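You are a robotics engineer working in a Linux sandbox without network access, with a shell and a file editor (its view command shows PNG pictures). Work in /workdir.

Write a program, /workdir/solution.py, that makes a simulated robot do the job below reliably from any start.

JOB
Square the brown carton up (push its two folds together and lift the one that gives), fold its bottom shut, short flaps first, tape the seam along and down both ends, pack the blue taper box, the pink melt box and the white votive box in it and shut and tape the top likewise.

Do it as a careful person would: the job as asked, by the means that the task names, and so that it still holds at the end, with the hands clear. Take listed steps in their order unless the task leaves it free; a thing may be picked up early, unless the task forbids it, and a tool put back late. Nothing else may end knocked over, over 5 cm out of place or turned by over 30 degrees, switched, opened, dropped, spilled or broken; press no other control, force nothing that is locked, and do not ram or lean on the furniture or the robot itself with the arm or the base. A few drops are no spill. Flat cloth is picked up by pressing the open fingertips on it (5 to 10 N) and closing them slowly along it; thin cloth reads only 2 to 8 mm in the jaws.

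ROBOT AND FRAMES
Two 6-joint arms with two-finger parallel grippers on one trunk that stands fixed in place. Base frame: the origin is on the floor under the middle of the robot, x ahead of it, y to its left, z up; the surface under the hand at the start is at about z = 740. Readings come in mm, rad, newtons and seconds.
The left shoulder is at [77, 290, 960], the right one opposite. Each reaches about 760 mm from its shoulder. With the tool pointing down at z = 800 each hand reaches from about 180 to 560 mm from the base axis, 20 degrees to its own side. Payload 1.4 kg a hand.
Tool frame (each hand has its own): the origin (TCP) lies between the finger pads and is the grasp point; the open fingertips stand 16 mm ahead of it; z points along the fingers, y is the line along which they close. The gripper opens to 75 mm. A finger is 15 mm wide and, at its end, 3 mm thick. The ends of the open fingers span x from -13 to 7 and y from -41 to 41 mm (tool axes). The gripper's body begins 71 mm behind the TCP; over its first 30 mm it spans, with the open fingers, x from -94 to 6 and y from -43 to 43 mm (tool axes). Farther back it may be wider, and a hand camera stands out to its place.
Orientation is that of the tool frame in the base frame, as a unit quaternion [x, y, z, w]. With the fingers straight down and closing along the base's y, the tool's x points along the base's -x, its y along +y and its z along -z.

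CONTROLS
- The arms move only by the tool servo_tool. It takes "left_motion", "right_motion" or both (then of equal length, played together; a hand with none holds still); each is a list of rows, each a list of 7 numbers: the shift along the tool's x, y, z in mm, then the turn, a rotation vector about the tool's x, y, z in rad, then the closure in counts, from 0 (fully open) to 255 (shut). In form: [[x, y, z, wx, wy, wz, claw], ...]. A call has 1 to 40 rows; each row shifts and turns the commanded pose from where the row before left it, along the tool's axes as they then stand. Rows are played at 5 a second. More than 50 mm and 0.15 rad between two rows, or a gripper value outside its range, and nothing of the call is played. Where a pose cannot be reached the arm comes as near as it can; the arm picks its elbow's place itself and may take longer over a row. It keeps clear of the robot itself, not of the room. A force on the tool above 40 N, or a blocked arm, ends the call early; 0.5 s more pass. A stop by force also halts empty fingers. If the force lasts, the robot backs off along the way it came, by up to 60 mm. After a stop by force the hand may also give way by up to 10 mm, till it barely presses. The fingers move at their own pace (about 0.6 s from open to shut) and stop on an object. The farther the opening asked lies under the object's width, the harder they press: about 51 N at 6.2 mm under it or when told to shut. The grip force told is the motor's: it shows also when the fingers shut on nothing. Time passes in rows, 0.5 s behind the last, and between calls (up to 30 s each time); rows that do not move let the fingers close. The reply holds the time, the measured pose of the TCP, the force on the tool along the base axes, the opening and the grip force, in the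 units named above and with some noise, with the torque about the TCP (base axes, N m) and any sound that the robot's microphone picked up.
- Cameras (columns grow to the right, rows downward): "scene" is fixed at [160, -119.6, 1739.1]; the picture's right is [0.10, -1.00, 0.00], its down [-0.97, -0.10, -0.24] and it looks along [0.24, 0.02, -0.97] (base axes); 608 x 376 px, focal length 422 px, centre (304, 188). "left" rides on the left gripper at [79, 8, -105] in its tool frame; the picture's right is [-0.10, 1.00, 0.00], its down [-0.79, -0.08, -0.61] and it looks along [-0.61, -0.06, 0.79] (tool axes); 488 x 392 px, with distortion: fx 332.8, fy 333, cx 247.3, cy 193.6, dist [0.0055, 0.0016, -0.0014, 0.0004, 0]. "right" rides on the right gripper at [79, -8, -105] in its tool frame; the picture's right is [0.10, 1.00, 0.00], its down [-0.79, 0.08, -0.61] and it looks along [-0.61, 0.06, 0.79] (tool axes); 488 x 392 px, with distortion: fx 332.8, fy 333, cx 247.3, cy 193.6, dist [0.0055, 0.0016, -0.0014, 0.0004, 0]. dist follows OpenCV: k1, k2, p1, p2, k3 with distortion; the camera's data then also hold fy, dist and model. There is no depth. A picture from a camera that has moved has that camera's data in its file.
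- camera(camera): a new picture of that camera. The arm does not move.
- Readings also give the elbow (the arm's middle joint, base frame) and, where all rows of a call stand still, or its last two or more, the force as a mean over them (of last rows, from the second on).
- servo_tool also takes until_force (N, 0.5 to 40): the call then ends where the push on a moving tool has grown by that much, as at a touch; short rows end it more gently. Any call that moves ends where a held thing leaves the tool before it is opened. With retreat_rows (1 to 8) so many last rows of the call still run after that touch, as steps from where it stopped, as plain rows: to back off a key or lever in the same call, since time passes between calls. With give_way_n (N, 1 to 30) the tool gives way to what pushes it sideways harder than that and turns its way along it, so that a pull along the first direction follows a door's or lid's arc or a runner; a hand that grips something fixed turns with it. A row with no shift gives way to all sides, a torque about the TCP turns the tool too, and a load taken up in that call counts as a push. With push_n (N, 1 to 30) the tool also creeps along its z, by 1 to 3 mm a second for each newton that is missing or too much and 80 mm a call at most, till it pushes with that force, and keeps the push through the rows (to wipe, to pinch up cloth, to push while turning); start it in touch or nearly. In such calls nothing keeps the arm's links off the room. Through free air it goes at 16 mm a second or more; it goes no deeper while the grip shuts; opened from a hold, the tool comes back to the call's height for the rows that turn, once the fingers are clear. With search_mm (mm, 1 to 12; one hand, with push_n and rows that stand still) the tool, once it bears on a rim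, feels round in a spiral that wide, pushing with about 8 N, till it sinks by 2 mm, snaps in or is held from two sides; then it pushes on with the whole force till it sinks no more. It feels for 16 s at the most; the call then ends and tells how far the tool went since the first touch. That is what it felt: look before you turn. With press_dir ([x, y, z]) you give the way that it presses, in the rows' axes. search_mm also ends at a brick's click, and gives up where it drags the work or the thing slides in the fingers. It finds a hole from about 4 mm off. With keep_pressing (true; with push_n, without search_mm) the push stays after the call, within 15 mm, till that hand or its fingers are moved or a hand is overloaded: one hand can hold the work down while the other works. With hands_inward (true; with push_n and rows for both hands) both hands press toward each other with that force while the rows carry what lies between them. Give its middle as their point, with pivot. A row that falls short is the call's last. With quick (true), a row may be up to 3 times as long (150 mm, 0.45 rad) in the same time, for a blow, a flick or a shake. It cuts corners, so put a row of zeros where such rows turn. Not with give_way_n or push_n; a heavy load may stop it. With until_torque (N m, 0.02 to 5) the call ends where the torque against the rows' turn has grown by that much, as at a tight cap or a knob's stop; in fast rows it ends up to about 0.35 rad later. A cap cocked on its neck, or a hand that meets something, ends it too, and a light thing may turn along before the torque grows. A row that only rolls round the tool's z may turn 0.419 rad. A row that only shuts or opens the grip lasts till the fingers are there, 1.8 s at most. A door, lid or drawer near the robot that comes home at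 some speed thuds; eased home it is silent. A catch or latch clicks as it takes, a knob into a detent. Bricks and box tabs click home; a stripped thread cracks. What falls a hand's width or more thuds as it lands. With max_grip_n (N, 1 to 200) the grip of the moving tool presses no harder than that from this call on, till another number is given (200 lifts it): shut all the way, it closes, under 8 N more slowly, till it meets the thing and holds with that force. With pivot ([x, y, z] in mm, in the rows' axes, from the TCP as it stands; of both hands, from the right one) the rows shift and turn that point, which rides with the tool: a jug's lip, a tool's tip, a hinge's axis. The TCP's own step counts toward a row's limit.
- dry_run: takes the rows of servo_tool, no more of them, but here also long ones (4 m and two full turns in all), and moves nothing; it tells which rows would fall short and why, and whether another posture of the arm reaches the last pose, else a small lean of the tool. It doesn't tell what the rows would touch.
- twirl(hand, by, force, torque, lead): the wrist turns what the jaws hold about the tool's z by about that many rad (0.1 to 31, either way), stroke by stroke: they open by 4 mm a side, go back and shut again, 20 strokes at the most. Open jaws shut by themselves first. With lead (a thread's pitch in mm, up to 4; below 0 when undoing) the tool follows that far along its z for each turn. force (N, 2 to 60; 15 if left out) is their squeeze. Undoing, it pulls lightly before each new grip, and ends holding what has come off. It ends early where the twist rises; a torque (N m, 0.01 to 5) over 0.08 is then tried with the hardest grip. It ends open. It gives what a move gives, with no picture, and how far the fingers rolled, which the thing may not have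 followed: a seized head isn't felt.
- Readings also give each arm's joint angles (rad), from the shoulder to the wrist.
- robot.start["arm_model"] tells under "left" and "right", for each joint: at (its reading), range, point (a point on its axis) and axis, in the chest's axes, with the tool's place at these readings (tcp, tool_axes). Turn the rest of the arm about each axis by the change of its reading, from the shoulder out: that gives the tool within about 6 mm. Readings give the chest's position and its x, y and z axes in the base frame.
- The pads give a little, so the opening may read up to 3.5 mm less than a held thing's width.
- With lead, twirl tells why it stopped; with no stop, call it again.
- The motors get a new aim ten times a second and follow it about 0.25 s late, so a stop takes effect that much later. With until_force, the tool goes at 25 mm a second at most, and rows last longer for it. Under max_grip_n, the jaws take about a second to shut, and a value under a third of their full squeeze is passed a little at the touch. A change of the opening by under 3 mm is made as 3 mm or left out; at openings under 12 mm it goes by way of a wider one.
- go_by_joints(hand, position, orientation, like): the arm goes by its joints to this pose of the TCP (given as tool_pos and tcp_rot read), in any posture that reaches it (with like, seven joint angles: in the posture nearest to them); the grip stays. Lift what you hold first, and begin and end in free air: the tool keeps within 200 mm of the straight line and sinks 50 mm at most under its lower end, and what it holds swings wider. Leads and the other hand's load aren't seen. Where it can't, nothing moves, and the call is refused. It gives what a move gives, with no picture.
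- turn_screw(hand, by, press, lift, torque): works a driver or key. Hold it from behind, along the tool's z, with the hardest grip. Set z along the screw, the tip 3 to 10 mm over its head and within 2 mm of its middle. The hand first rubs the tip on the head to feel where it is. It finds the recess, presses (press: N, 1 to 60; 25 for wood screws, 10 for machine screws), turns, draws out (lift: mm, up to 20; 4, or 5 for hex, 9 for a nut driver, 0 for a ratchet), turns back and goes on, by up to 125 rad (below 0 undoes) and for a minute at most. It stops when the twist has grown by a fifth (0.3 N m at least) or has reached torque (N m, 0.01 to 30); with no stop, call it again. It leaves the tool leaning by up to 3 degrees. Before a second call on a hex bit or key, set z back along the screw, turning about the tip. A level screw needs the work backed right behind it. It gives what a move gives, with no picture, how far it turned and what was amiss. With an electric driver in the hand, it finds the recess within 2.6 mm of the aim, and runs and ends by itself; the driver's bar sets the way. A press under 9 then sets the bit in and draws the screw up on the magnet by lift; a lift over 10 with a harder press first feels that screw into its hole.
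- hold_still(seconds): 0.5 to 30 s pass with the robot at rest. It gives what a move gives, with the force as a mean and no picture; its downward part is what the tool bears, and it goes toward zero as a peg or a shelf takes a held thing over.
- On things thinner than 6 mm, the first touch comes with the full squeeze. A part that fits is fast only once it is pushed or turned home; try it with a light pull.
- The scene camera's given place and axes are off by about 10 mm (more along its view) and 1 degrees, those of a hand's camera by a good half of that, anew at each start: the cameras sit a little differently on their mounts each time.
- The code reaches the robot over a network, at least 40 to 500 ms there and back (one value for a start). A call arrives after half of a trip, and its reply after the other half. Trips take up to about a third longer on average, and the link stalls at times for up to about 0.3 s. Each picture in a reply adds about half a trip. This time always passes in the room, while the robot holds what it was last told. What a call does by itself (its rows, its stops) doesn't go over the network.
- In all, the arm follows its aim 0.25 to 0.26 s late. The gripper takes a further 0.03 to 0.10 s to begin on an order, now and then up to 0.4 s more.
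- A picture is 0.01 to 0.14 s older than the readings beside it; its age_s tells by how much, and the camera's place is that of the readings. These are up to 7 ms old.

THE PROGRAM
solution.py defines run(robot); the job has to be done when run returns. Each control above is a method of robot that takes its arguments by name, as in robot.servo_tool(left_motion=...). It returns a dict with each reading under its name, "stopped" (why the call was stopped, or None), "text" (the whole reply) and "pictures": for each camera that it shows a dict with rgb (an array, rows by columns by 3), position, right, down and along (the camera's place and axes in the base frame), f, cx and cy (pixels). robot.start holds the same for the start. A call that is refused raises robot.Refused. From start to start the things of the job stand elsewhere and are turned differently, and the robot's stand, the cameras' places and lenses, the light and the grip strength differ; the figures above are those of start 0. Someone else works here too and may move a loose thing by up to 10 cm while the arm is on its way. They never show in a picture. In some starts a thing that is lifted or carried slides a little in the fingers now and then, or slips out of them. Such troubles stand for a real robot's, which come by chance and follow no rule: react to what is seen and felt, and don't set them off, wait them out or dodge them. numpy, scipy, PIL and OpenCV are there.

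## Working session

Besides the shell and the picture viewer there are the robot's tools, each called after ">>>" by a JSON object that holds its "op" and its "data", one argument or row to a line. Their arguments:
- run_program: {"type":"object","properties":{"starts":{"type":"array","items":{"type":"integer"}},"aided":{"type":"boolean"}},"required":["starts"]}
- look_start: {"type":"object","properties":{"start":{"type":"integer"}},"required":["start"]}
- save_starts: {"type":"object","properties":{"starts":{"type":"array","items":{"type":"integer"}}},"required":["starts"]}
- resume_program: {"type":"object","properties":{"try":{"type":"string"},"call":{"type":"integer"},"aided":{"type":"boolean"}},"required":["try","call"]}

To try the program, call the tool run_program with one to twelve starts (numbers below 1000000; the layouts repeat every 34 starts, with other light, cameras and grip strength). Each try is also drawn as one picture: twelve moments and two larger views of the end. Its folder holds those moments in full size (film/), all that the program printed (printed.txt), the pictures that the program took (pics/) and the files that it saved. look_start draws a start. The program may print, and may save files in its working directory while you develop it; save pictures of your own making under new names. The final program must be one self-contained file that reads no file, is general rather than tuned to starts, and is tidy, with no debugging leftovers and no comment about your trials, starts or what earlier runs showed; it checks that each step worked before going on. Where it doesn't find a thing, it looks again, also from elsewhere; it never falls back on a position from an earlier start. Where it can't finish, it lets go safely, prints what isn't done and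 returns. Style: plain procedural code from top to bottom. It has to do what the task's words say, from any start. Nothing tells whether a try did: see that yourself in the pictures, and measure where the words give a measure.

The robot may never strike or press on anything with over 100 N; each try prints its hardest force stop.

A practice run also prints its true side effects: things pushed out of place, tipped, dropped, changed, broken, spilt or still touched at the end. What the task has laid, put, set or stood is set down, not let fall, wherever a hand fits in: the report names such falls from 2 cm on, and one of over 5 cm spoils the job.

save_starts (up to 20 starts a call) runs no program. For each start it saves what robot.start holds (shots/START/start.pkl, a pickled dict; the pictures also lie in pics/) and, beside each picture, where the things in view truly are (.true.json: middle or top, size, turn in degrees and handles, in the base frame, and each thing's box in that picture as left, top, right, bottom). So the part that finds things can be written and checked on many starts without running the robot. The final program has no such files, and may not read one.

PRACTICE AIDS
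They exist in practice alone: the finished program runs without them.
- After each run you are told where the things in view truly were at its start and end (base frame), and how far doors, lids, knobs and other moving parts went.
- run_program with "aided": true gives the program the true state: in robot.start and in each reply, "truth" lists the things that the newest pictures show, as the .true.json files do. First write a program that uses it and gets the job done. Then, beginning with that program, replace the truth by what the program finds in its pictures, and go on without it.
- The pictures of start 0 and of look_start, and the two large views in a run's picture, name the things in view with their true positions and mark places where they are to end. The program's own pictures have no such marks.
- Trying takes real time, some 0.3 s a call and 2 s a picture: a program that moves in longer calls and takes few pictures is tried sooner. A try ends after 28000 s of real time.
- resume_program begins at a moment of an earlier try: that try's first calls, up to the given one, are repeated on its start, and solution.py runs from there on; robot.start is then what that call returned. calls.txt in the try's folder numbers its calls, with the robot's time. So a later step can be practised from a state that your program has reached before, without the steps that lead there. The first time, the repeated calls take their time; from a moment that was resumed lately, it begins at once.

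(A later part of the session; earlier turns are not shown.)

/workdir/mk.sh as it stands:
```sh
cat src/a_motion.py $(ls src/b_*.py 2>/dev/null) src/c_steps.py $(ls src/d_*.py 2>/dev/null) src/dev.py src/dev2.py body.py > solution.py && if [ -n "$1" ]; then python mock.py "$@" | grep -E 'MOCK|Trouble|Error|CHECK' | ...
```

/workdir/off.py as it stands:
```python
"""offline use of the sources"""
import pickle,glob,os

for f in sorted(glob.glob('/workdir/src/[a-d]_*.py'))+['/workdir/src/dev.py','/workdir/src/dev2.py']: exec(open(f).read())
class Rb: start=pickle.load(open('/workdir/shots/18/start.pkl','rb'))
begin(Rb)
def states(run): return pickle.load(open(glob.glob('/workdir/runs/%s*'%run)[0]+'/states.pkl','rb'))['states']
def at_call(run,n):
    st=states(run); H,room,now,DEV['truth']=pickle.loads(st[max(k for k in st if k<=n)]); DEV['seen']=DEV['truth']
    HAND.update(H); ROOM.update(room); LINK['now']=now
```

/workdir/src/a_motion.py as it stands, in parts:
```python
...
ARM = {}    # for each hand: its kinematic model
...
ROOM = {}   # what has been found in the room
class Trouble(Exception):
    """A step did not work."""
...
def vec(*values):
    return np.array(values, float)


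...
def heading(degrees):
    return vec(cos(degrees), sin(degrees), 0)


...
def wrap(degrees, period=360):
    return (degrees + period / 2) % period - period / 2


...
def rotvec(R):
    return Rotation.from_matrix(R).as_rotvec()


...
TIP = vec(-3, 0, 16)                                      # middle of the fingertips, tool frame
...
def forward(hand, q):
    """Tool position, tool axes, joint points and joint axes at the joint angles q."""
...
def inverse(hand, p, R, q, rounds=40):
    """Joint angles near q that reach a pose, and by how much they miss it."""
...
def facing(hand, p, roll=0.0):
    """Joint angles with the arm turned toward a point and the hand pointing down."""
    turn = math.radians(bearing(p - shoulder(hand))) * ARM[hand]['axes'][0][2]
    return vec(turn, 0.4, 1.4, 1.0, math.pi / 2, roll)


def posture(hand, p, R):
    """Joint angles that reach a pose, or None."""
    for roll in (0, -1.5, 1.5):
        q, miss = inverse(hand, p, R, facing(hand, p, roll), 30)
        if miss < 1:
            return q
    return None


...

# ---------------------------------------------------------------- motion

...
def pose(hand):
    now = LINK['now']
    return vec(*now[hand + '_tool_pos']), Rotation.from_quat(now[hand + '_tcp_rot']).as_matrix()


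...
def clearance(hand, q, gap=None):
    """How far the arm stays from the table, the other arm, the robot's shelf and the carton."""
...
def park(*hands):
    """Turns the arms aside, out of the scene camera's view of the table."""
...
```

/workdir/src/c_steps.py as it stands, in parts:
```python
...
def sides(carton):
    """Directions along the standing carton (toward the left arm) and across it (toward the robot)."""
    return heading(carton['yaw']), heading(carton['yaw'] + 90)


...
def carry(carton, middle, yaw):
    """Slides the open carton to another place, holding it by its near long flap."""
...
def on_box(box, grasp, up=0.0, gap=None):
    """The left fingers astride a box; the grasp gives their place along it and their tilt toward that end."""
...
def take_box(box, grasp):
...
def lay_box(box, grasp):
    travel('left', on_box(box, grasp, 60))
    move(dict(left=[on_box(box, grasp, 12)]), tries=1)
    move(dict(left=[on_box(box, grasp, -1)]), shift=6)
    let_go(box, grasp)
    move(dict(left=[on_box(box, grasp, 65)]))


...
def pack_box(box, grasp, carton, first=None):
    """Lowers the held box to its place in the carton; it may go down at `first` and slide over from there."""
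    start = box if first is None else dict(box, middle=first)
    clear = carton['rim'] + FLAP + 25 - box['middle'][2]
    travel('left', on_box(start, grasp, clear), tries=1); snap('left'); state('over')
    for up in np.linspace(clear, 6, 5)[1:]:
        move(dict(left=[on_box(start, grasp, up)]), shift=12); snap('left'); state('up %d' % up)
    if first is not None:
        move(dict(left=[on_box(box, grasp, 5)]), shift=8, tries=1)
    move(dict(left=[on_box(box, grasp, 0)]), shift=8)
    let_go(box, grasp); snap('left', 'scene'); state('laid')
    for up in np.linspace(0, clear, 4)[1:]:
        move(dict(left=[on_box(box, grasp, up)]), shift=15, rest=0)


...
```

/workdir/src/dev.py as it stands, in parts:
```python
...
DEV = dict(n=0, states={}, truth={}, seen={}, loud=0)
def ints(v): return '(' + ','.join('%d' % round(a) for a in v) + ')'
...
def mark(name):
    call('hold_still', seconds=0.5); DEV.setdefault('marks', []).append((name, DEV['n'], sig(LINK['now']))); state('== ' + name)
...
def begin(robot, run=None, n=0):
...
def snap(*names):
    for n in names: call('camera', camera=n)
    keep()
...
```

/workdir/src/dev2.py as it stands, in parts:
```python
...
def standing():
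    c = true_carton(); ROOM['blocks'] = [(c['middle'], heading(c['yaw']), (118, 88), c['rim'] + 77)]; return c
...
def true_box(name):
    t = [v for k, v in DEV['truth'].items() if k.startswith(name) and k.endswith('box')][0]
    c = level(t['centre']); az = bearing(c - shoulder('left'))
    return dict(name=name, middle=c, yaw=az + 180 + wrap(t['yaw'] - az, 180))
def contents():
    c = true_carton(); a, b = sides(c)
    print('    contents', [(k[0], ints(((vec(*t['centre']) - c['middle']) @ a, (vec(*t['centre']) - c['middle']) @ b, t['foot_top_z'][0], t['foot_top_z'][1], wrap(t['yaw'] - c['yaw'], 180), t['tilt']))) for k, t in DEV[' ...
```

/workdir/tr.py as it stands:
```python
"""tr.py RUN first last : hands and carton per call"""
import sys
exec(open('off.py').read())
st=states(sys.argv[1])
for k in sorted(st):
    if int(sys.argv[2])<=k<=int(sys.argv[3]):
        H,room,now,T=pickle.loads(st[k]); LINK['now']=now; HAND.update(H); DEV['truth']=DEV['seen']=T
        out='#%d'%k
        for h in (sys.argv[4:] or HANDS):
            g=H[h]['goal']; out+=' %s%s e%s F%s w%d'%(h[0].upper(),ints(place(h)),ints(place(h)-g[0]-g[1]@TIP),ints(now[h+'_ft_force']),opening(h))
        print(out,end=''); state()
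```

```bash
cd /workdir && cat runs/075_start28/printed.txt | cut -c1-200
```

```text
 #288 608s == carried B(382,196,753) y-5 t0 root(386,51,792) y52 t90 P(379,134,757) y8 t0 W(555,207,760) y157 t0
   #290 stopped in row 3 (left hand): the arm was blocked (hand on something outside); the commanded pose is now the measured one
 #301 647s over B(477,152,753) y3 t0 root(469,41,856) y78 t89 bbf=89 fbf=90 ftf=19 lbf=89 lw=89 rbf=89 rw=89 P(395,92,757) y3 t0 W(555,210,760) y158 t0
 #303 650s up 147 B(477,152,753) y3 t0 root(473,37,856) y80 t89 bbf=89 fbf=90 ftf=19 lbf=89 lw=89 rbf=89 rw=89 P(395,92,757) y3 t0 W(555,210,760) y158 t0
 #305 652s up 100 B(477,152,753) y3 t0 root(479,36,856) y81 t89 bbf=89 fbf=90 ftf=19 lbf=89 lw=89 rbf=89 rw=89 P(395,92,757) y3 t0 W(555,210,760) y158 t0
 #307 654s up 53 B(477,152,753) y3 t0 root(478,24,858) y82 t89 bbf=89 fbf=90 ftf=19 lbf=89 lw=89 rbf=89 rw=89 P(395,92,757) y3 t0 W(555,210,760) y158 t0
   #308 stopped in row 7 (left hand): the arm was blocked (hand on something outside); the commanded pose is now the measured one
 #309 657s up 6 B(477,152,753) y3 t0 root(478,23,858) y83 t89 bbf=89 fbf=90 ftf=19 lbf=89 lw=89 rbf=89 rw=89 P(395,92,757) y3 t0 W(555,210,760) y158 t0
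   #310 heard: thud
 #313 663s laid B(477,153,753) y3 t0 root(527,21,792) y82 t90 bbf=89 ftf=19 lbf=89 lw=89 rbf=89 rw=89 P(395,92,757) y3 t0 W(555,210,760) y158 t0
    contents [('b', '(123,145,740,766,-79,0)'), ('p', '(51,217,740,774,-79,0)'), ('w', '(190,75,740,780,76,0)')] (603,11) 82
 #320 681s == blue B(477,153,753) y3 t0 root(527,21,792) y82 t90 P(395,92,757) y3 t0 W(555,210,760) y158 t0
route:390 <- travel:414 <- pack_box:804 <- body:1051 <- run:977 Trouble('a pose is out of reach')
```

```bash
cd /workdir
cat > body.py <<'EOF'
def body(robot):
    begin(robot, '074', 275); ROOM['upright'] = 1; DEV.update(mc=(434, -38), me=176, boxes=1)
    snap('scene')
    carry(standing(), vec(425, -60, 740), 230); DEV.update(mc=(425, -60), me=50); park(); snap('scene'); mark('carried'); standing()
    take_box(true_box('pink'), (0, 0)); lay_box(dict(name='pink', middle=vec(315, 330, 740), yaw=90), (0, 0)); snap('left'); mark('parked')
    for name in ('blue', 'pink', 'white'):
        c = standing(); c['yaw'] = 50 + wrap(c['yaw'] - 50, 180); along, across = sides(c)
        grasp = (15, 15) if name == 'blue' else (30, 4)
        box = true_box(name); print(box, 'clear', clearance('left', posture('left', *on_box(box, grasp)[:2]), 75))
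        take_box(box, grasp)
        if name == 'blue': pack_box(dict(name=name, middle=c['middle'] + Z * 8, yaw=c['yaw']), grasp, c)
        if name == 'pink': pack_box(dict(name=name, middle=c['middle'] - along * 40 + Z * 34, yaw=c['yaw'] + 90), grasp, c)
        if name == 'white': pack_box(dict(name=name, middle=c['middle'] + along * 2 + Z * 34, yaw=c['yaw'] + 90), grasp, c, c['middle'] + along * 25 + Z * 34)
        park(); snap('scene'); contents(); mark(name)
EOF
sh mk.sh 074 275
```

```text
route:390 <- travel:414 <- pack_box:804 <- body:1052 <- run:977 Trouble('a pose is out of reach')
MOCK END, time 633
```

```bash
cd /workdir && cat > t11.py <<'EOF'
exec(open('off.py').read())
c=vec(425,-60,740); al=heading(50)
for name,mid,yaw,grasp in (('blue',c+Z*8,50,(15,15)),('pink',c-al*40+Z*34,140,(30,4)),('white',c+al*25+Z*34,140,(30,4))):
    for up in (195,100,0):
        w=on_box(dict(name=name,middle=mid,yaw=yaw),grasp,up); q=posture('left',*w[:2])
        print(name,up,ints(w[0]),ints(100*w[1][:,2]),ints(100*w[1][:,0]),None if q is None else ints(np.degrees(q)))
EOF
python t11.py
```

```text
blue 195 (433,-46,968) (23,0,-97) (64,75,16) None
blue 100 (434,-48,873) (17,13,-98) (63,75,21) (52,67,28,85,102,-79)
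blue 0 (434,-49,773) (17,20,-97) (62,74,26) (52,76,33,74,105,-77)
pink 195 (370,-66,997) (23,-20,-95) (-73,61,-30) (50,50,27,85,93,9)
pink 100 (373,-68,904) (9,-8,-99) (-76,64,-12) (49,62,27,84,91,9)
pink 0 (374,-69,804) (0,0,-100) (-77,64,0) (49,77,21,82,90,9)
white 195 (412,-17,1003) (23,-19,-95) (-73,61,-30) (42,48,30,84,91,2)
white 100 (414,-18,910) (9,-7,-99) (-76,64,-11) (42,60,30,84,90,2)
white 0 (416,-20,810) (-2,1,-100) (-77,64,2) (42,76,22,83,90,2)
```

```bash
cd /workdir && python - <<'EOF'
s=open('src/a_motion.py').read()
a=s.index('def posture'); b=s.index('# ---------------------------------------------------------------- motion')
new='''def best_posture(hand, point, R, on, weights, margin):
    """Joint angles, clear of their limits, that bring the tool's point `on` to `point` in axes near R."""
    low, high = ARM[hand]['range'].T
    low, high = low + np.radians(margin + vec(0, 0, 14, 0, 0, 0)), high - math.radians(margin)
    weigh = 40 * np.diag(weights) @ R.T

    def miss(q):
        p, axes = forward(hand, q)[:2]
        return np.r_[p + axes @ on - point, weigh @ rotvec(axes @ R.T)]

    def slope(q):
        p, tool_axes, points, axes = forward(hand, q)
        return np.vstack([np.cross(axes, p + tool_axes @ on - points).T, weigh @ axes.T])

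    return least_squares(miss, facing(hand, point), slope, (low, high), xtol=1e-3, ftol=1e-4, max_nfev=60).x


def nearest(hand, point, R, on=TIP, weights=(1, 1, 1), margin=8):
    """The axes nearest to R in which the arm brings the tool's point `on` to `point`."""
    return forward(hand, best_posture(hand, point, R, on, weights, margin))[1]


def posture(hand, p, R):
    """Joint angles that reach a pose, or None."""
    for roll in (0, -1.5, 1.5, None):
        start = best_posture(hand, p, R, 0 * TIP, (3, 3, 3), 2) if roll is None else facing(hand, p, roll)
        q, miss = inverse(hand, p, R, start, 30)
        if miss < 3:
            return q
    return None


'''
open('src/a_motion.py','w').write(s[:a]+new+s[b:])
EOF
sed -i 's/c=vec(425,-60,740)/c=vec(415,-25,740)/; s/(195,100,0)/(185,100,0)/' t11.py; python t11.py
sed -i 's/vec(425, -60, 740), 230); DEV.update(mc=(425, -60)/vec(415, -25, 740), 230); DEV.update(mc=(415, -25)/' body.py; sed -i "s/clear = carton\['rim'\] + FLAP + 25/clear = carton['rim'] + FLAP + 20/" src/c_steps.py; sh mk.sh 074 275
```

```text
blue 185 (423,-13,958) (21,10,-97) (63,74,22) (50,49,43,85,103,-81)
blue 100 (424,-14,873) (17,20,-97) (62,74,26) (51,57,49,77,105,-79)
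blue 0 (424,-14,773) (17,20,-97) (62,74,26) (51,63,60,60,105,-79)
pink 185 (362,-32,988) (15,-14,-98) (-75,63,-21) (48,44,40,84,91,7)
pink 100 (364,-34,904) (2,-2,-100) (-77,64,-3) (47,56,39,83,90,7)
pink 0 (365,-35,804) (-5,4,-100) (-76,64,7) (47,66,43,75,90,7)
white 185 (403,17,994) (16,-13,-98) (-75,63,-21) (39,43,41,84,90,-1)
white 100 (405,16,910) (2,-2,-100) (-77,64,-3) (39,55,41,83,90,-1)
white 0 (407,15,810) (-5,4,-100) (-76,64,7) (40,65,45,74,90,0)
CHECK #300 apart 288 shelf 134 margin 2 pack_box:809
CHECK #317 apart 288 shelf 170 margin 2 pack_box:817
MOCK END, time 741
```

>>> {"op": "resume_program", "data": {
  "try": "074_start28",
  "call": 275,
  "aided": true
}}

```text
start 28: the program ran to its end; ended at 652 s after 33 calls; force stops 1, the hardest at 45 N; side effects: order tapers is still touched; picture: runs/076_start28/film.png
truly, at the start (base frame, mm): brown carton middle [408.0, -63.0, 742.0], turned -90.0 degrees; blue taper box middle [382.0, 196.0, 753.0], turned -5.0 degrees; brown carton inside top [363.0, -63.0, 818.0], turned -90.0 degrees; pink melt box middle [396.0, 113.0, 757.0], turned -6.0 degrees; white votive box middle [555.0, 207.0, 760.0], turned 157.0 degrees; brown carton front bottom flap middle [319.0, -64.0, 742.0], turned to 0.0 degrees (shut 90.0, open 0.0); brown carton left bottom flap middle [322.0, -33.0, 748.0], turned to 0.0 degrees (shut 90.0, open 0.0); brown carton left wall middle [407.0, -33.0, 748.0], turned to 2.0 degrees (shut 90.0, open 0.0); brown carton back bottom flap middle [319.0, -213.0, 751.0], turned to 0.0 degrees (shut 90.0, open 0.0); purple wax rosette middle [398.0, 336.0, 766.0], turned 132.0 degrees; brown carton back wall middle [408.0, -213.0, 751.0], turned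 to 178.0 degrees (shut 90.0, open 0.0); teal wax rosette middle [458.0, 336.0, 766.0], turned -154.0 degrees; pink wax bloom middle [398.0, 394.0, 766.0], turned 95.0 degrees; brown carton left top flap middle [492.0, -33.0, 748.0], turned to 0.0 degrees (shut 90.0, open 0.0); brown carton front top flap middle [496.0, -63.0, 742.0], turned to 0.0 degrees (shut 90.0, open 0.0); plant board middle [458.0, 365.0, 750.0], turned -90.0 degrees
truly, at the end (base frame, mm): brown carton middle [412.0, 14.0, 792.0], turned 73.0 degrees; blue taper box middle [379.0, 199.0, 798.0], turned -3.0 degrees; pink melt box middle [390.0, 132.0, 757.0], turned 12.0 degrees; white votive box middle [555.0, 207.0, 760.0], turned 157.0 degrees; purple wax rosette middle [398.0, 336.0, 766.0], turned 132.0 degrees; teal wax rosette middle [458.0, 336.0, 766.0], turned -154.0 degrees; brown carton right wall middle [517.0, 95.0, 792.0], turned to 89.2 degrees (shut 90.0, open 0.0); brown carton right top flap middle [517.0, 96.0, 877.0], turned to -1.0 degrees (shut 90.0, open 0.0); plant board middle [458.0, 365.0, 750.0], turned -90.0 degrees; pink wax bloom middle [398.0, 394.0, 766.0], turned 95.0 degrees; brown carton right bottom flap middle [506.0, 58.0, 746.0], turned to 89.8 degrees (shut 90.0, open 0.0); brown carton front top flap middle [423.0, 10.0, 880.0], turned to 17.7 degrees (shut 90.0, open 0.0); tall wax cactus middle [518.0, 365.0, 782.0], turned -117.0 degrees; brown carton back bottom flap middle [523.0, -17.0, 742.0], turned to 89.9 degrees (shut 90.0, open 0.0); brown carton left bottom flap middle [466.0, -73.0, 746.0], turned to 89.8 degrees (shut 90.0, open 0.0); brown carton back wall middle [560.0, -28.0, 793.0], turned to 90.8 degrees (shut 90.0, open 0.0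)
truly, parts that move: brown carton front bottom flap turns from 90 (shut) to 0 (open) degrees: 0 at the start, 0 to 90.2 on the way, 90.2 at the end; brown carton left bottom flap turns from 90 (shut) to 0 (open) degrees: 0 at the start, 0 to 89.9 on the way, 89.8 at the end; brown carton left wall turns from 90 (shut) to 0 (open) degrees: 2 at the start, 2 to 89.2 on the way, 89.2 at the end; brown carton back bottom flap turns from 90 (shut) to 0 (open) degrees: 0 at the start, 0 to 89.9 on the way, 89.9 at the end; brown carton back wall turns from 90 (shut) to 0 (open) degrees: 178 at the start, 90.8 to 178 on the way, 90.8 at the end; brown carton left top flap turns from 90 (shut) to 0 (open) degrees: 0 at the start, 0 to 0.2 on the way, 0.2 at the end; brown carton front top flap turns from 90 (shut) to 0 (open) degrees: 0 at the start, 0 to 37.5 on the way, 17.7 at the end; brown carton back top flap turns from 90 (shut) to 0 (open) degrees: 1.4 at the start, 0.4 to 2 on the way, 1.2 at the end
 #288 607s == carried B(382,196,753) y-5 t0 root(361,21,792) y52 t90 P(391,129,757) y7 t0 W(555,207,760) y157 t0
   #291 stopped in row 5 (left hand): the force on the tool passed its limit at 45 N (the readings are from after the stop); the commanded pose is now the measured one
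 #301 637s == parked B(382,197,753) y-4 t0 root(412,15,793) y73 t90 fbf=90 ftf=17 rbf=89 rw=89 P(391,133,757) y12 t0 W(555,207,760) y157 t0
{'name': 'blue', 'middle': array([382., 197., 740.]), 'yaw': 176.0} clear -10.83028506593256
route:395 <- travel:419 <- pack_box:809 <- body:1057 <- run:982 Trouble('a pose is out of reach')
```

```bash
cd /workdir && cat runs/076_start28/printed.txt | sed 's/bbf=[0-9]* //; s/[flr]bf=[0-9]* *//g; s/[lr]w=89 *//g' | cut -c1-170
```

```text
 #288 607s == carried B(382,196,753) y-5 t0 root(361,21,792) y52 t90 P(391,129,757) y7 t0 W(555,207,760) y157 t0
   #291 stopped in row 5 (left hand): the force on the tool passed its limit at 45 N (the readings are from after the stop); the commanded pose is now the measured one
 #301 637s == parked B(382,197,753) y-4 t0 root(412,15,793) y73 t90 ftf=17 P(391,133,757) y12 t0 W(555,207,760) y157 t0
{'name': 'blue', 'middle': array([382., 197., 740.]), 'yaw': 176.0} clear -10.83028506593256
route:395 <- travel:419 <- pack_box:809 <- body:1057 <- run:982 Trouble('a pose is out of reach')
```

```bash
cd /workdir && cat > body.py <<'EOF'
def body(robot):
    begin(robot, '074', 275); ROOM['upright'] = 1; DEV.update(mc=(434, -38), me=176, boxes=1)
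    def take(name, grasp):
        box = true_box(name); room = clearance('left', posture('left', *on_box(box, grasp, 40)[:2]), 75); print(name, 'clear', room)
        if room < 0 and not os.environ.get('MOCK'): raise Trouble('near')
        take_box(box, grasp)
    snap('scene')
    carry(standing(), vec(440, -130, 740), 180); DEV.update(mc=(440, -130), me=180); park(); snap('scene'); standing()
    take('pink', (0, 0)); lay_box(dict(name='pink', middle=vec(315, 420, 740), yaw=270), (0, 0)); snap('left')
    take('blue', (0, 0)); lay_box(dict(name='blue', middle=vec(390, 240, 740), yaw=180), (0, 0)); park(); snap('scene')
    carry(standing(), vec(415, -25, 740), 230); DEV.update(mc=(415, -25), me=50); park(); snap('scene'); mark('carried'); standing()
    for name in ('blue', 'pink', 'white'):
        c = standing(); c['yaw'] = 50 + wrap(c['yaw'] - 50, 180); along, across = sides(c)
        grasp = (15, 15) if name == 'blue' else (30, 4)
        take(name, grasp)
        if name == 'blue': pack_box(dict(name=name, middle=c['middle'] + Z * 8, yaw=c['yaw']), grasp, c)
        if name == 'pink': pack_box(dict(name=name, middle=c['middle'] - along * 40 + Z * 34, yaw=c['yaw'] + 90), grasp, c)
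        if name == 'white': pack_box(dict(name=name, middle=c['middle'] + along * 2 + Z * 34, yaw=c['yaw'] + 90), grasp, c, c['middle'] + along * 25 + Z * 34)
        park(); snap('scene'); contents(); mark(name)
EOF
sh mk.sh 074 275
cat > pr.sh <<'EOF'
cat runs/$1*/printed.txt | sed 's/ [bflr]bf=\(89\|90\)//g; s/ [lr]w=\(89\|90\)//g; s/ t90//; s/ t0//g; s/ (the readings are from after the stop)//; s/; the commanded pose is now the measured one//' | cut -c1-${W:-170}
EOF
```

```text
CHECK #319 apart 288 shelf 134 margin 2 pack_box:809
CHECK #336 apart 288 shelf 170 margin 2 pack_box:817
MOCK END, time 779
```

>>> {"op": "resume_program", "data": {
  "try": "074_start28",
  "call": 275,
  "aided": true
}}

```text
start 28: the program ran to its end; ended at 828 s after 132 calls; force stops 0; side effects: none; picture: runs/077_start28/film.png
truly, at the start (base frame, mm): brown carton middle [408.0, -63.0, 742.0], turned -90.0 degrees; blue taper box middle [382.0, 196.0, 753.0], turned -5.0 degrees; brown carton inside top [363.0, -63.0, 818.0], turned -90.0 degrees; pink melt box middle [396.0, 113.0, 757.0], turned -6.0 degrees; white votive box middle [555.0, 207.0, 760.0], turned 157.0 degrees; brown carton front bottom flap middle [319.0, -64.0, 742.0], turned to 0.0 degrees (shut 90.0, open 0.0); brown carton left bottom flap middle [322.0, -33.0, 748.0], turned to 0.0 degrees (shut 90.0, open 0.0); brown carton left wall middle [407.0, -33.0, 748.0], turned to 2.0 degrees (shut 90.0, open 0.0); brown carton back bottom flap middle [319.0, -213.0, 751.0], turned to 0.0 degrees (shut 90.0, open 0.0); purple wax rosette middle [398.0, 336.0, 766.0], turned 132.0 degrees; brown carton back wall middle [408.0, -213.0, 751.0], turned to 178.0 degrees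 (shut 90.0, open 0.0); teal wax rosette middle [458.0, 336.0, 766.0], turned -154.0 degrees; pink wax bloom middle [398.0, 394.0, 766.0], turned 95.0 degrees; brown carton left top flap middle [492.0, -33.0, 748.0], turned to 0.0 degrees (shut 90.0, open 0.0); brown carton front top flap middle [496.0, -63.0, 742.0], turned to 0.0 degrees (shut 90.0, open 0.0); plant board middle [458.0, 365.0, 750.0], turned -90.0 degrees
truly, at the end (base frame, mm): brown carton middle [353.0, 21.0, 792.0], turned 52.0 degrees; blue taper box middle [400.0, -14.0, 761.0], turned -126.0 degrees; pink melt box middle [387.0, -66.0, 791.0], turned -33.0 degrees; white votive box middle [419.0, -18.0, 794.0], turned 143.0 degrees; pink wax bloom middle [398.0, 394.0, 766.0], turned 95.0 degrees; green tape gun middle [422.0, -445.0, 769.0], turned 70.0 degrees; concrete candle trough middle [478.0, 590.0, 763.0], turned -90.0 degrees; purple wax rosette middle [398.0, 336.0, 766.0], turned 132.0 degrees
truly, parts that move: brown carton front bottom flap turns from 90 (shut) to 0 (open) degrees: 0 at the start, 0 to 90.2 on the way, 90.1 at the end; brown carton left bottom flap turns from 90 (shut) to 0 (open) degrees: 0 at the start, 0 to 89.9 on the way, 89.8 at the end; brown carton left wall turns from 90 (shut) to 0 (open) degrees: 2 at the start, 2 to 89.2 on the way, 89.2 at the end; brown carton back bottom flap turns from 90 (shut) to 0 (open) degrees: 0 at the start, 0 to 89.8 on the way, 89.8 at the end; brown carton back wall turns from 90 (shut) to 0 (open) degrees: 178 at the start, 90.8 to 178 on the way, 90.8 at the end; brown carton left top flap turns from 90 (shut) to 0 (open) degrees: 0 at the start, 0 to 0.2 on the way, 0.2 at the end; brown carton front top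 flap turns from 90 (shut) to 0 (open) degrees: 0 at the start, 0 to 0.8 on the way, 0.8 at the end; brown carton back top flap turns from 90 (shut) to 0 (open) degrees: 1.4 at the start, -3 to 2.8 on the way, 1.2 at the end
,747,774,2,180)'), ('p', '(291,347,740,774,36,0)'), ('w', '(270,32,740,780,-75,0)')] (414,-25) 52
 #352 736s == blue B(400,-14,761) y-126 t180 root(353,21,792) y52 t90 P(320,417,757) y88 t0 W(555,207,760) y157 t0
pink clear 51.96494311259357
 #359 753s over B(400,-14,761) y-126 t180 root(353,21,792) y52 t90 bbf=89 lbf=89 lw=89 rbf=89 rw=89 P(395,-51,956) y-36 t14 W(555,207,760) y157 t0
 #361 755s up 124 B(400,-14,761) y-126 t180 root(353,21,792) y52 t90 bbf=89 lbf=89 lw=89 rbf=89 rw=89 P(389,-53,920) y-37 t9 W(555,207,760) y157 t0
 #363 757s up 84 B(400,-14,761) y-126 t180 root(353,21,792) y52 t90 bbf=89 lbf=89 lw=89 rbf=89 rw=89 P(394,-56,875) y-37 t5 W(555,207,760) y157 t0
 #365 759s up 45 B(400,-14,761) y-126 t180 root(353,21,792) y52 t90 bbf=89 lbf=89 lw=89 rbf=89 rw=89 P(392,-54,835) y-37 t1 W(555,207,760) y157 t0
 #367 761s up 6 B(400,-14,761) y-126 t180 root(353,21,792) y52 t90 bbf=89 lbf=89 lw=89 rbf=89 rw=89 P(395,-55,794) y-37 t1 W(555,207,760) y157 t0
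 #371 765s laid B(400,-14,761) y-126 t180 root(353,21,792) y52 t90 bbf=89 lbf=89 lw=89 rbf=89 rw=89 P(394,-55,791) y-37 t0 W(555,207,760) y157 t0
    contents [('b', '(0,18,747,774,2,180)'), ('p', '(-36,-2,773,808,-89,0)'), ('w', '(270,32,740,780,-75,0)')] (414,-25) 52
 #377 778s == pink B(400,-14,761) y-126 t180 root(353,21,792) y52 t90 P(394,-55,791) y-37 t0 W(555,207,760) y157 t0
white clear 57.949976613200306
 #387 800s over B(400,-14,761) y-126 t180 root(353,21,792) y52 t90 bbf=89 lbf=89 lw=89 rbf=89 rw=89 P(394,-55,791) y-37 t0 W(432,3,966) y143 t13
 #389 802s up 124 B(400,-14,761) y-126 t180 root(353,21,792) y52 t90 bbf=89 lbf=89 lw=89 rbf=89 rw=89 P(394,-55,791) y-37 t0 W(428,-1,918) y142 t7
 #391 804s up 84 B(400,-14,761) y-126 t180 root(353,21,792) y52 t90 bbf=89 lbf=89 lw=89 rbf=89 rw=89 P(394,-55,791) y-37 t0 W(433,-6,879) y142 t4
 #393 806s up 45 B(400,-14,761) y-126 t180 root(353,21,792) y52 t90 bbf=89 lbf=89 lw=89 rbf=89 rw=89 P(394,-55,791) y-37 t0 W(427,-1,838) y142 t2
 #395 808s up 6 B(400,-14,761) y-126 t180 root(353,21,792) y52 t90 bbf=89 lbf=89 lw=89 rbf=89 rw=89 P(394,-55,791) y-37 t0 W(429,-2,798) y142 t1
 #401 815s laid B(400,-14,761) y-126 t180 root(353,21,792) y52 t90 lbf=89 lw=89 rbf=89 rw=89 P(387,-66,791) y-33 t0 W(419,-18,794) y142 t0
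    contents [('b', '(0,18,747,774,2,180)'), ('p', '(-49,-4,773,808,-85,0)'), ('w', '(9,1,773,814,-89,0)')] (414,-25) 52
 #407 827s == white B(400,-14,761) y-126 t180 root(353,21,792) y52 t90 P(387,-66,791) y-33 t0 W(419,-18,794) y143 t0
```

```bash
cd /workdir && sh pr.sh 077
```

```text
pink clear 51.9967825036083
blue clear 46.994082414405284
 #325 683s == carried B(391,241,764) y0 root(354,21,792) y52 t90 P(320,417,757) y88 W(555,207,760) y157
blue clear 45.8700836044726
 #333 705s over B(416,-17,961) y-130 t97 root(354,21,792) y52 P(320,417,757) y88 W(555,207,760) y157
 #335 707s up 143 B(416,-21,910) y-129 t92 root(354,21,792) y52 P(320,417,757) y88 W(555,207,760) y157
 #337 709s up 97 B(417,-18,866) y-128 root(354,21,792) y52 t90 P(320,417,757) y88 W(555,207,760) y157
 #339 711s up 51 B(417,-18,818) y-128 root(354,21,792) y52 t90 P(320,417,757) y88 W(555,207,760) y157
   #340 the left forearm leant on something, up to 6 N
 #341 713s up 6 B(431,-35,794) y-128 t96 root(355,19,800) y52 t93 P(320,417,757) y88 W(555,207,760) y157
   #342 the left forearm leant on something, up to 16 N
   #343 the left forearm leant on something, up to 15 N
 #345 717s laid B(435,-40,773) y-128 t88 root(355,20,797) y52 t92 btf=-3 P(320,417,757) y88 W(555,207,760) y157
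   #346 the left forearm leant on something, up to 14 N
    contents [('b', '(0,18,747,774,2,180)'), ('p', '(291,347,740,774,36,0)'), ('w', '(270,32,740,780,-75,0)')] (414,-25) 52
 #352 736s == blue B(400,-14,761) y-126 t180 root(353,21,792) y52 P(320,417,757) y88 W(555,207,760) y157
pink clear 51.96494311259357
 #359 753s over B(400,-14,761) y-126 t180 root(353,21,792) y52 P(395,-51,956) y-36 t14 W(555,207,760) y157
 #361 755s up 124 B(400,-14,761) y-126 t180 root(353,21,792) y52 P(389,-53,920) y-37 t9 W(555,207,760) y157
 #363 757s up 84 B(400,-14,761) y-126 t180 root(353,21,792) y52 P(394,-56,875) y-37 t5 W(555,207,760) y157
 #365 759s up 45 B(400,-14,761) y-126 t180 root(353,21,792) y52 P(392,-54,835) y-37 t1 W(555,207,760) y157
 #367 761s up 6 B(400,-14,761) y-126 t180 root(353,21,792) y52 P(395,-55,794) y-37 t1 W(555,207,760) y157
 #371 765s laid B(400,-14,761) y-126 t180 root(353,21,792) y52 P(394,-55,791) y-37 W(555,207,760) y157
    contents [('b', '(0,18,747,774,2,180)'), ('p', '(-36,-2,773,808,-89,0)'), ('w', '(270,32,740,780,-75,0)')] (414,-25) 52
 #377 778s == pink B(400,-14,761) y-126 t180 root(353,21,792) y52 P(394,-55,791) y-37 W(555,207,760) y157
white clear 57.949976613200306
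 #387 800s over B(400,-14,761) y-126 t180 root(353,21,792) y52 P(394,-55,791) y-37 W(432,3,966) y143 t13
 #389 802s up 124 B(400,-14,761) y-126 t180 root(353,21,792) y52 P(394,-55,791) y-37 W(428,-1,918) y142 t7
 #391 804s up 84 B(400,-14,761) y-126 t180 root(353,21,792) y52 P(394,-55,791) y-37 W(433,-6,879) y142 t4
 #393 806s up 45 B(400,-14,761) y-126 t180 root(353,21,792) y52 P(394,-55,791) y-37 W(427,-1,838) y142 t2
 #395 808s up 6 B(400,-14,761) y-126 t180 root(353,21,792) y52 P(394,-55,791) y-37 W(429,-2,798) y142 t1
 #401 815s laid B(400,-14,761) y-126 t180 root(353,21,792) y52 P(387,-66,791) y-33 W(419,-18,794) y142
    contents [('b', '(0,18,747,774,2,180)'), ('p', '(-49,-4,773,808,-85,0)'), ('w', '(9,1,773,814,-89,0)')] (414,-25) 52
 #407 827s == white B(400,-14,761) y-126 t180 root(353,21,792) y52 P(387,-66,791) y-33 W(419,-18,794) y143
```

```bash
cd /workdir && cat > pr.sh <<'EOF'
cat runs/$1*/printed.txt | sed -E 's/ [bflr]bf=(89|90)//g; s/ [lr]w=(89|90)//g; s/ t90//g; s/ t0//g; s/ \(the readings are from after the stop\)//; s/; the commanded pose is now the measured one//' | cut -c1-${W:-170}
EOF
ls runs/077_start28/pics | grep png | tr '\n' ' '; python tr.py 077 296 312 left | cut -c1-150
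```

```text
327_scene.png 338_scene.png 351_left.png 365_scene.png 376_scene.png 385_left.png 387_left.png 389_left.png 391_left.png 393_left.png 396_left.png 397_scene.png 403_scene.png 411_left.png 413_left.png 415_left.png 417_left.png 419_left.png 422_left.png 423_scene.png 428_scene.png 439_left.png 441_left.png 443_left.png 445_left.png 447_left.png 452_left.png 453_scene.png 458_scene.png #296 L(315,419,766) e(0,0,0) F(0,1,1) w51  root(433,-56,792) y1 t90 bbf=89 fbf=90 lbf=89 lw=89 rbf=89 rw=89
#297 L(318,420,755) e(3,0,2) F(0,1,2) w51  root(433,-56,792) y1 t90 bbf=89 fbf=90 lbf=89 lw=89 rbf=89 rw=89
#298 L(318,420,755) e(0,0,0) F(-1,1,2) w59  root(433,-56,792) y1 t90 bbf=89 fbf=90 lbf=89 lw=89 rbf=89 rw=89
#299 L(314,419,818) e(-1,-1,-1) F(-1,-1,-2) w59  root(433,-56,792) y1 t90 bbf=89 fbf=90 lbf=89 lw=89 rbf=89 rw=89
#300 L(314,419,818) e(0,0,0) F(-1,-1,-2) w59  root(433,-56,792) y1 t90 bbf=89 fbf=90 lbf=89 lw=89 rbf=89 rw=89
#301 L(380,167,818) e(0,0,0) F(0,0,1) w74  root(433,-56,792) y1 t90 bbf=89 fbf=90 lbf=89 lw=89 rbf=89 rw=89
#302 L(382,174,816) e(0,0,0) F(-1,-1,2) w74  root(433,-56,792) y1 t90 bbf=89 fbf=90 lbf=89 lw=89 rbf=89 rw=89
#303 L(380,171,750) e(0,0,1) F(1,1,2) w74  root(433,-56,792) y1 t90 bbf=89 fbf=90 lbf=89 lw=89 rbf=89 rw=89
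#304 L(379,170,748) e(0,0,0) F(0,1,5) w25  root(433,-56,792) y1 t90 bbf=89 fbf=90 lbf=89 lw=89 rbf=89 rw=89
#305 L(378,173,812) e(0,0,0) F(0,1,-6) w25  root(433,-56,792) y1 t90 bbf=89 fbf=90 lbf=89 lw=89 rbf=89 rw=89
#306 L(392,243,814) e(0,0,0) F(0,0,1) w25  root(433,-56,792) y1 t90 bbf=89 fbf=90 lbf=89 lw=89 rbf=89 rw=89
#307 L(389,235,761) e(0,0,0) F(1,1,1) w25  root(433,-56,792) y1 t90 bbf=89 fbf=90 lbf=89 lw=89 rbf=89 rw=89
#308 L(391,241,761) e(0,0,0) F(0,0,0) w25  root(433,-56,792) y1 t90 bbf=89 fbf=90 lbf=89 lw=89 rbf=89 rw=89
#309 L(391,239,749) e(1,-1,1) F(0,0,1) w25  root(433,-56,792) y1 t90 bbf=89 fbf=90 lbf=89 lw=89 rbf=89 rw=89
#310 L(391,240,749) e(0,0,0) F(-1,0,1) w54  root(433,-56,792) y1 t90 bbf=89 fbf=90 lbf=89 lw=89 rbf=89 rw=89
#311 L(388,240,812) e(0,0,0) F(0,0,-2) w54  root(433,-56,792) y1 t90 bbf=89 fbf=90 lbf=89 lw=89 rbf=89 rw=89
#312 L(156,581,1023) e(-6,1,-3) F(1,0,-2) w54  root(433,-56,792) y1 t90 bbf=89 fbf=90 lbf=89 lw=89 rbf=89 rw=89
```

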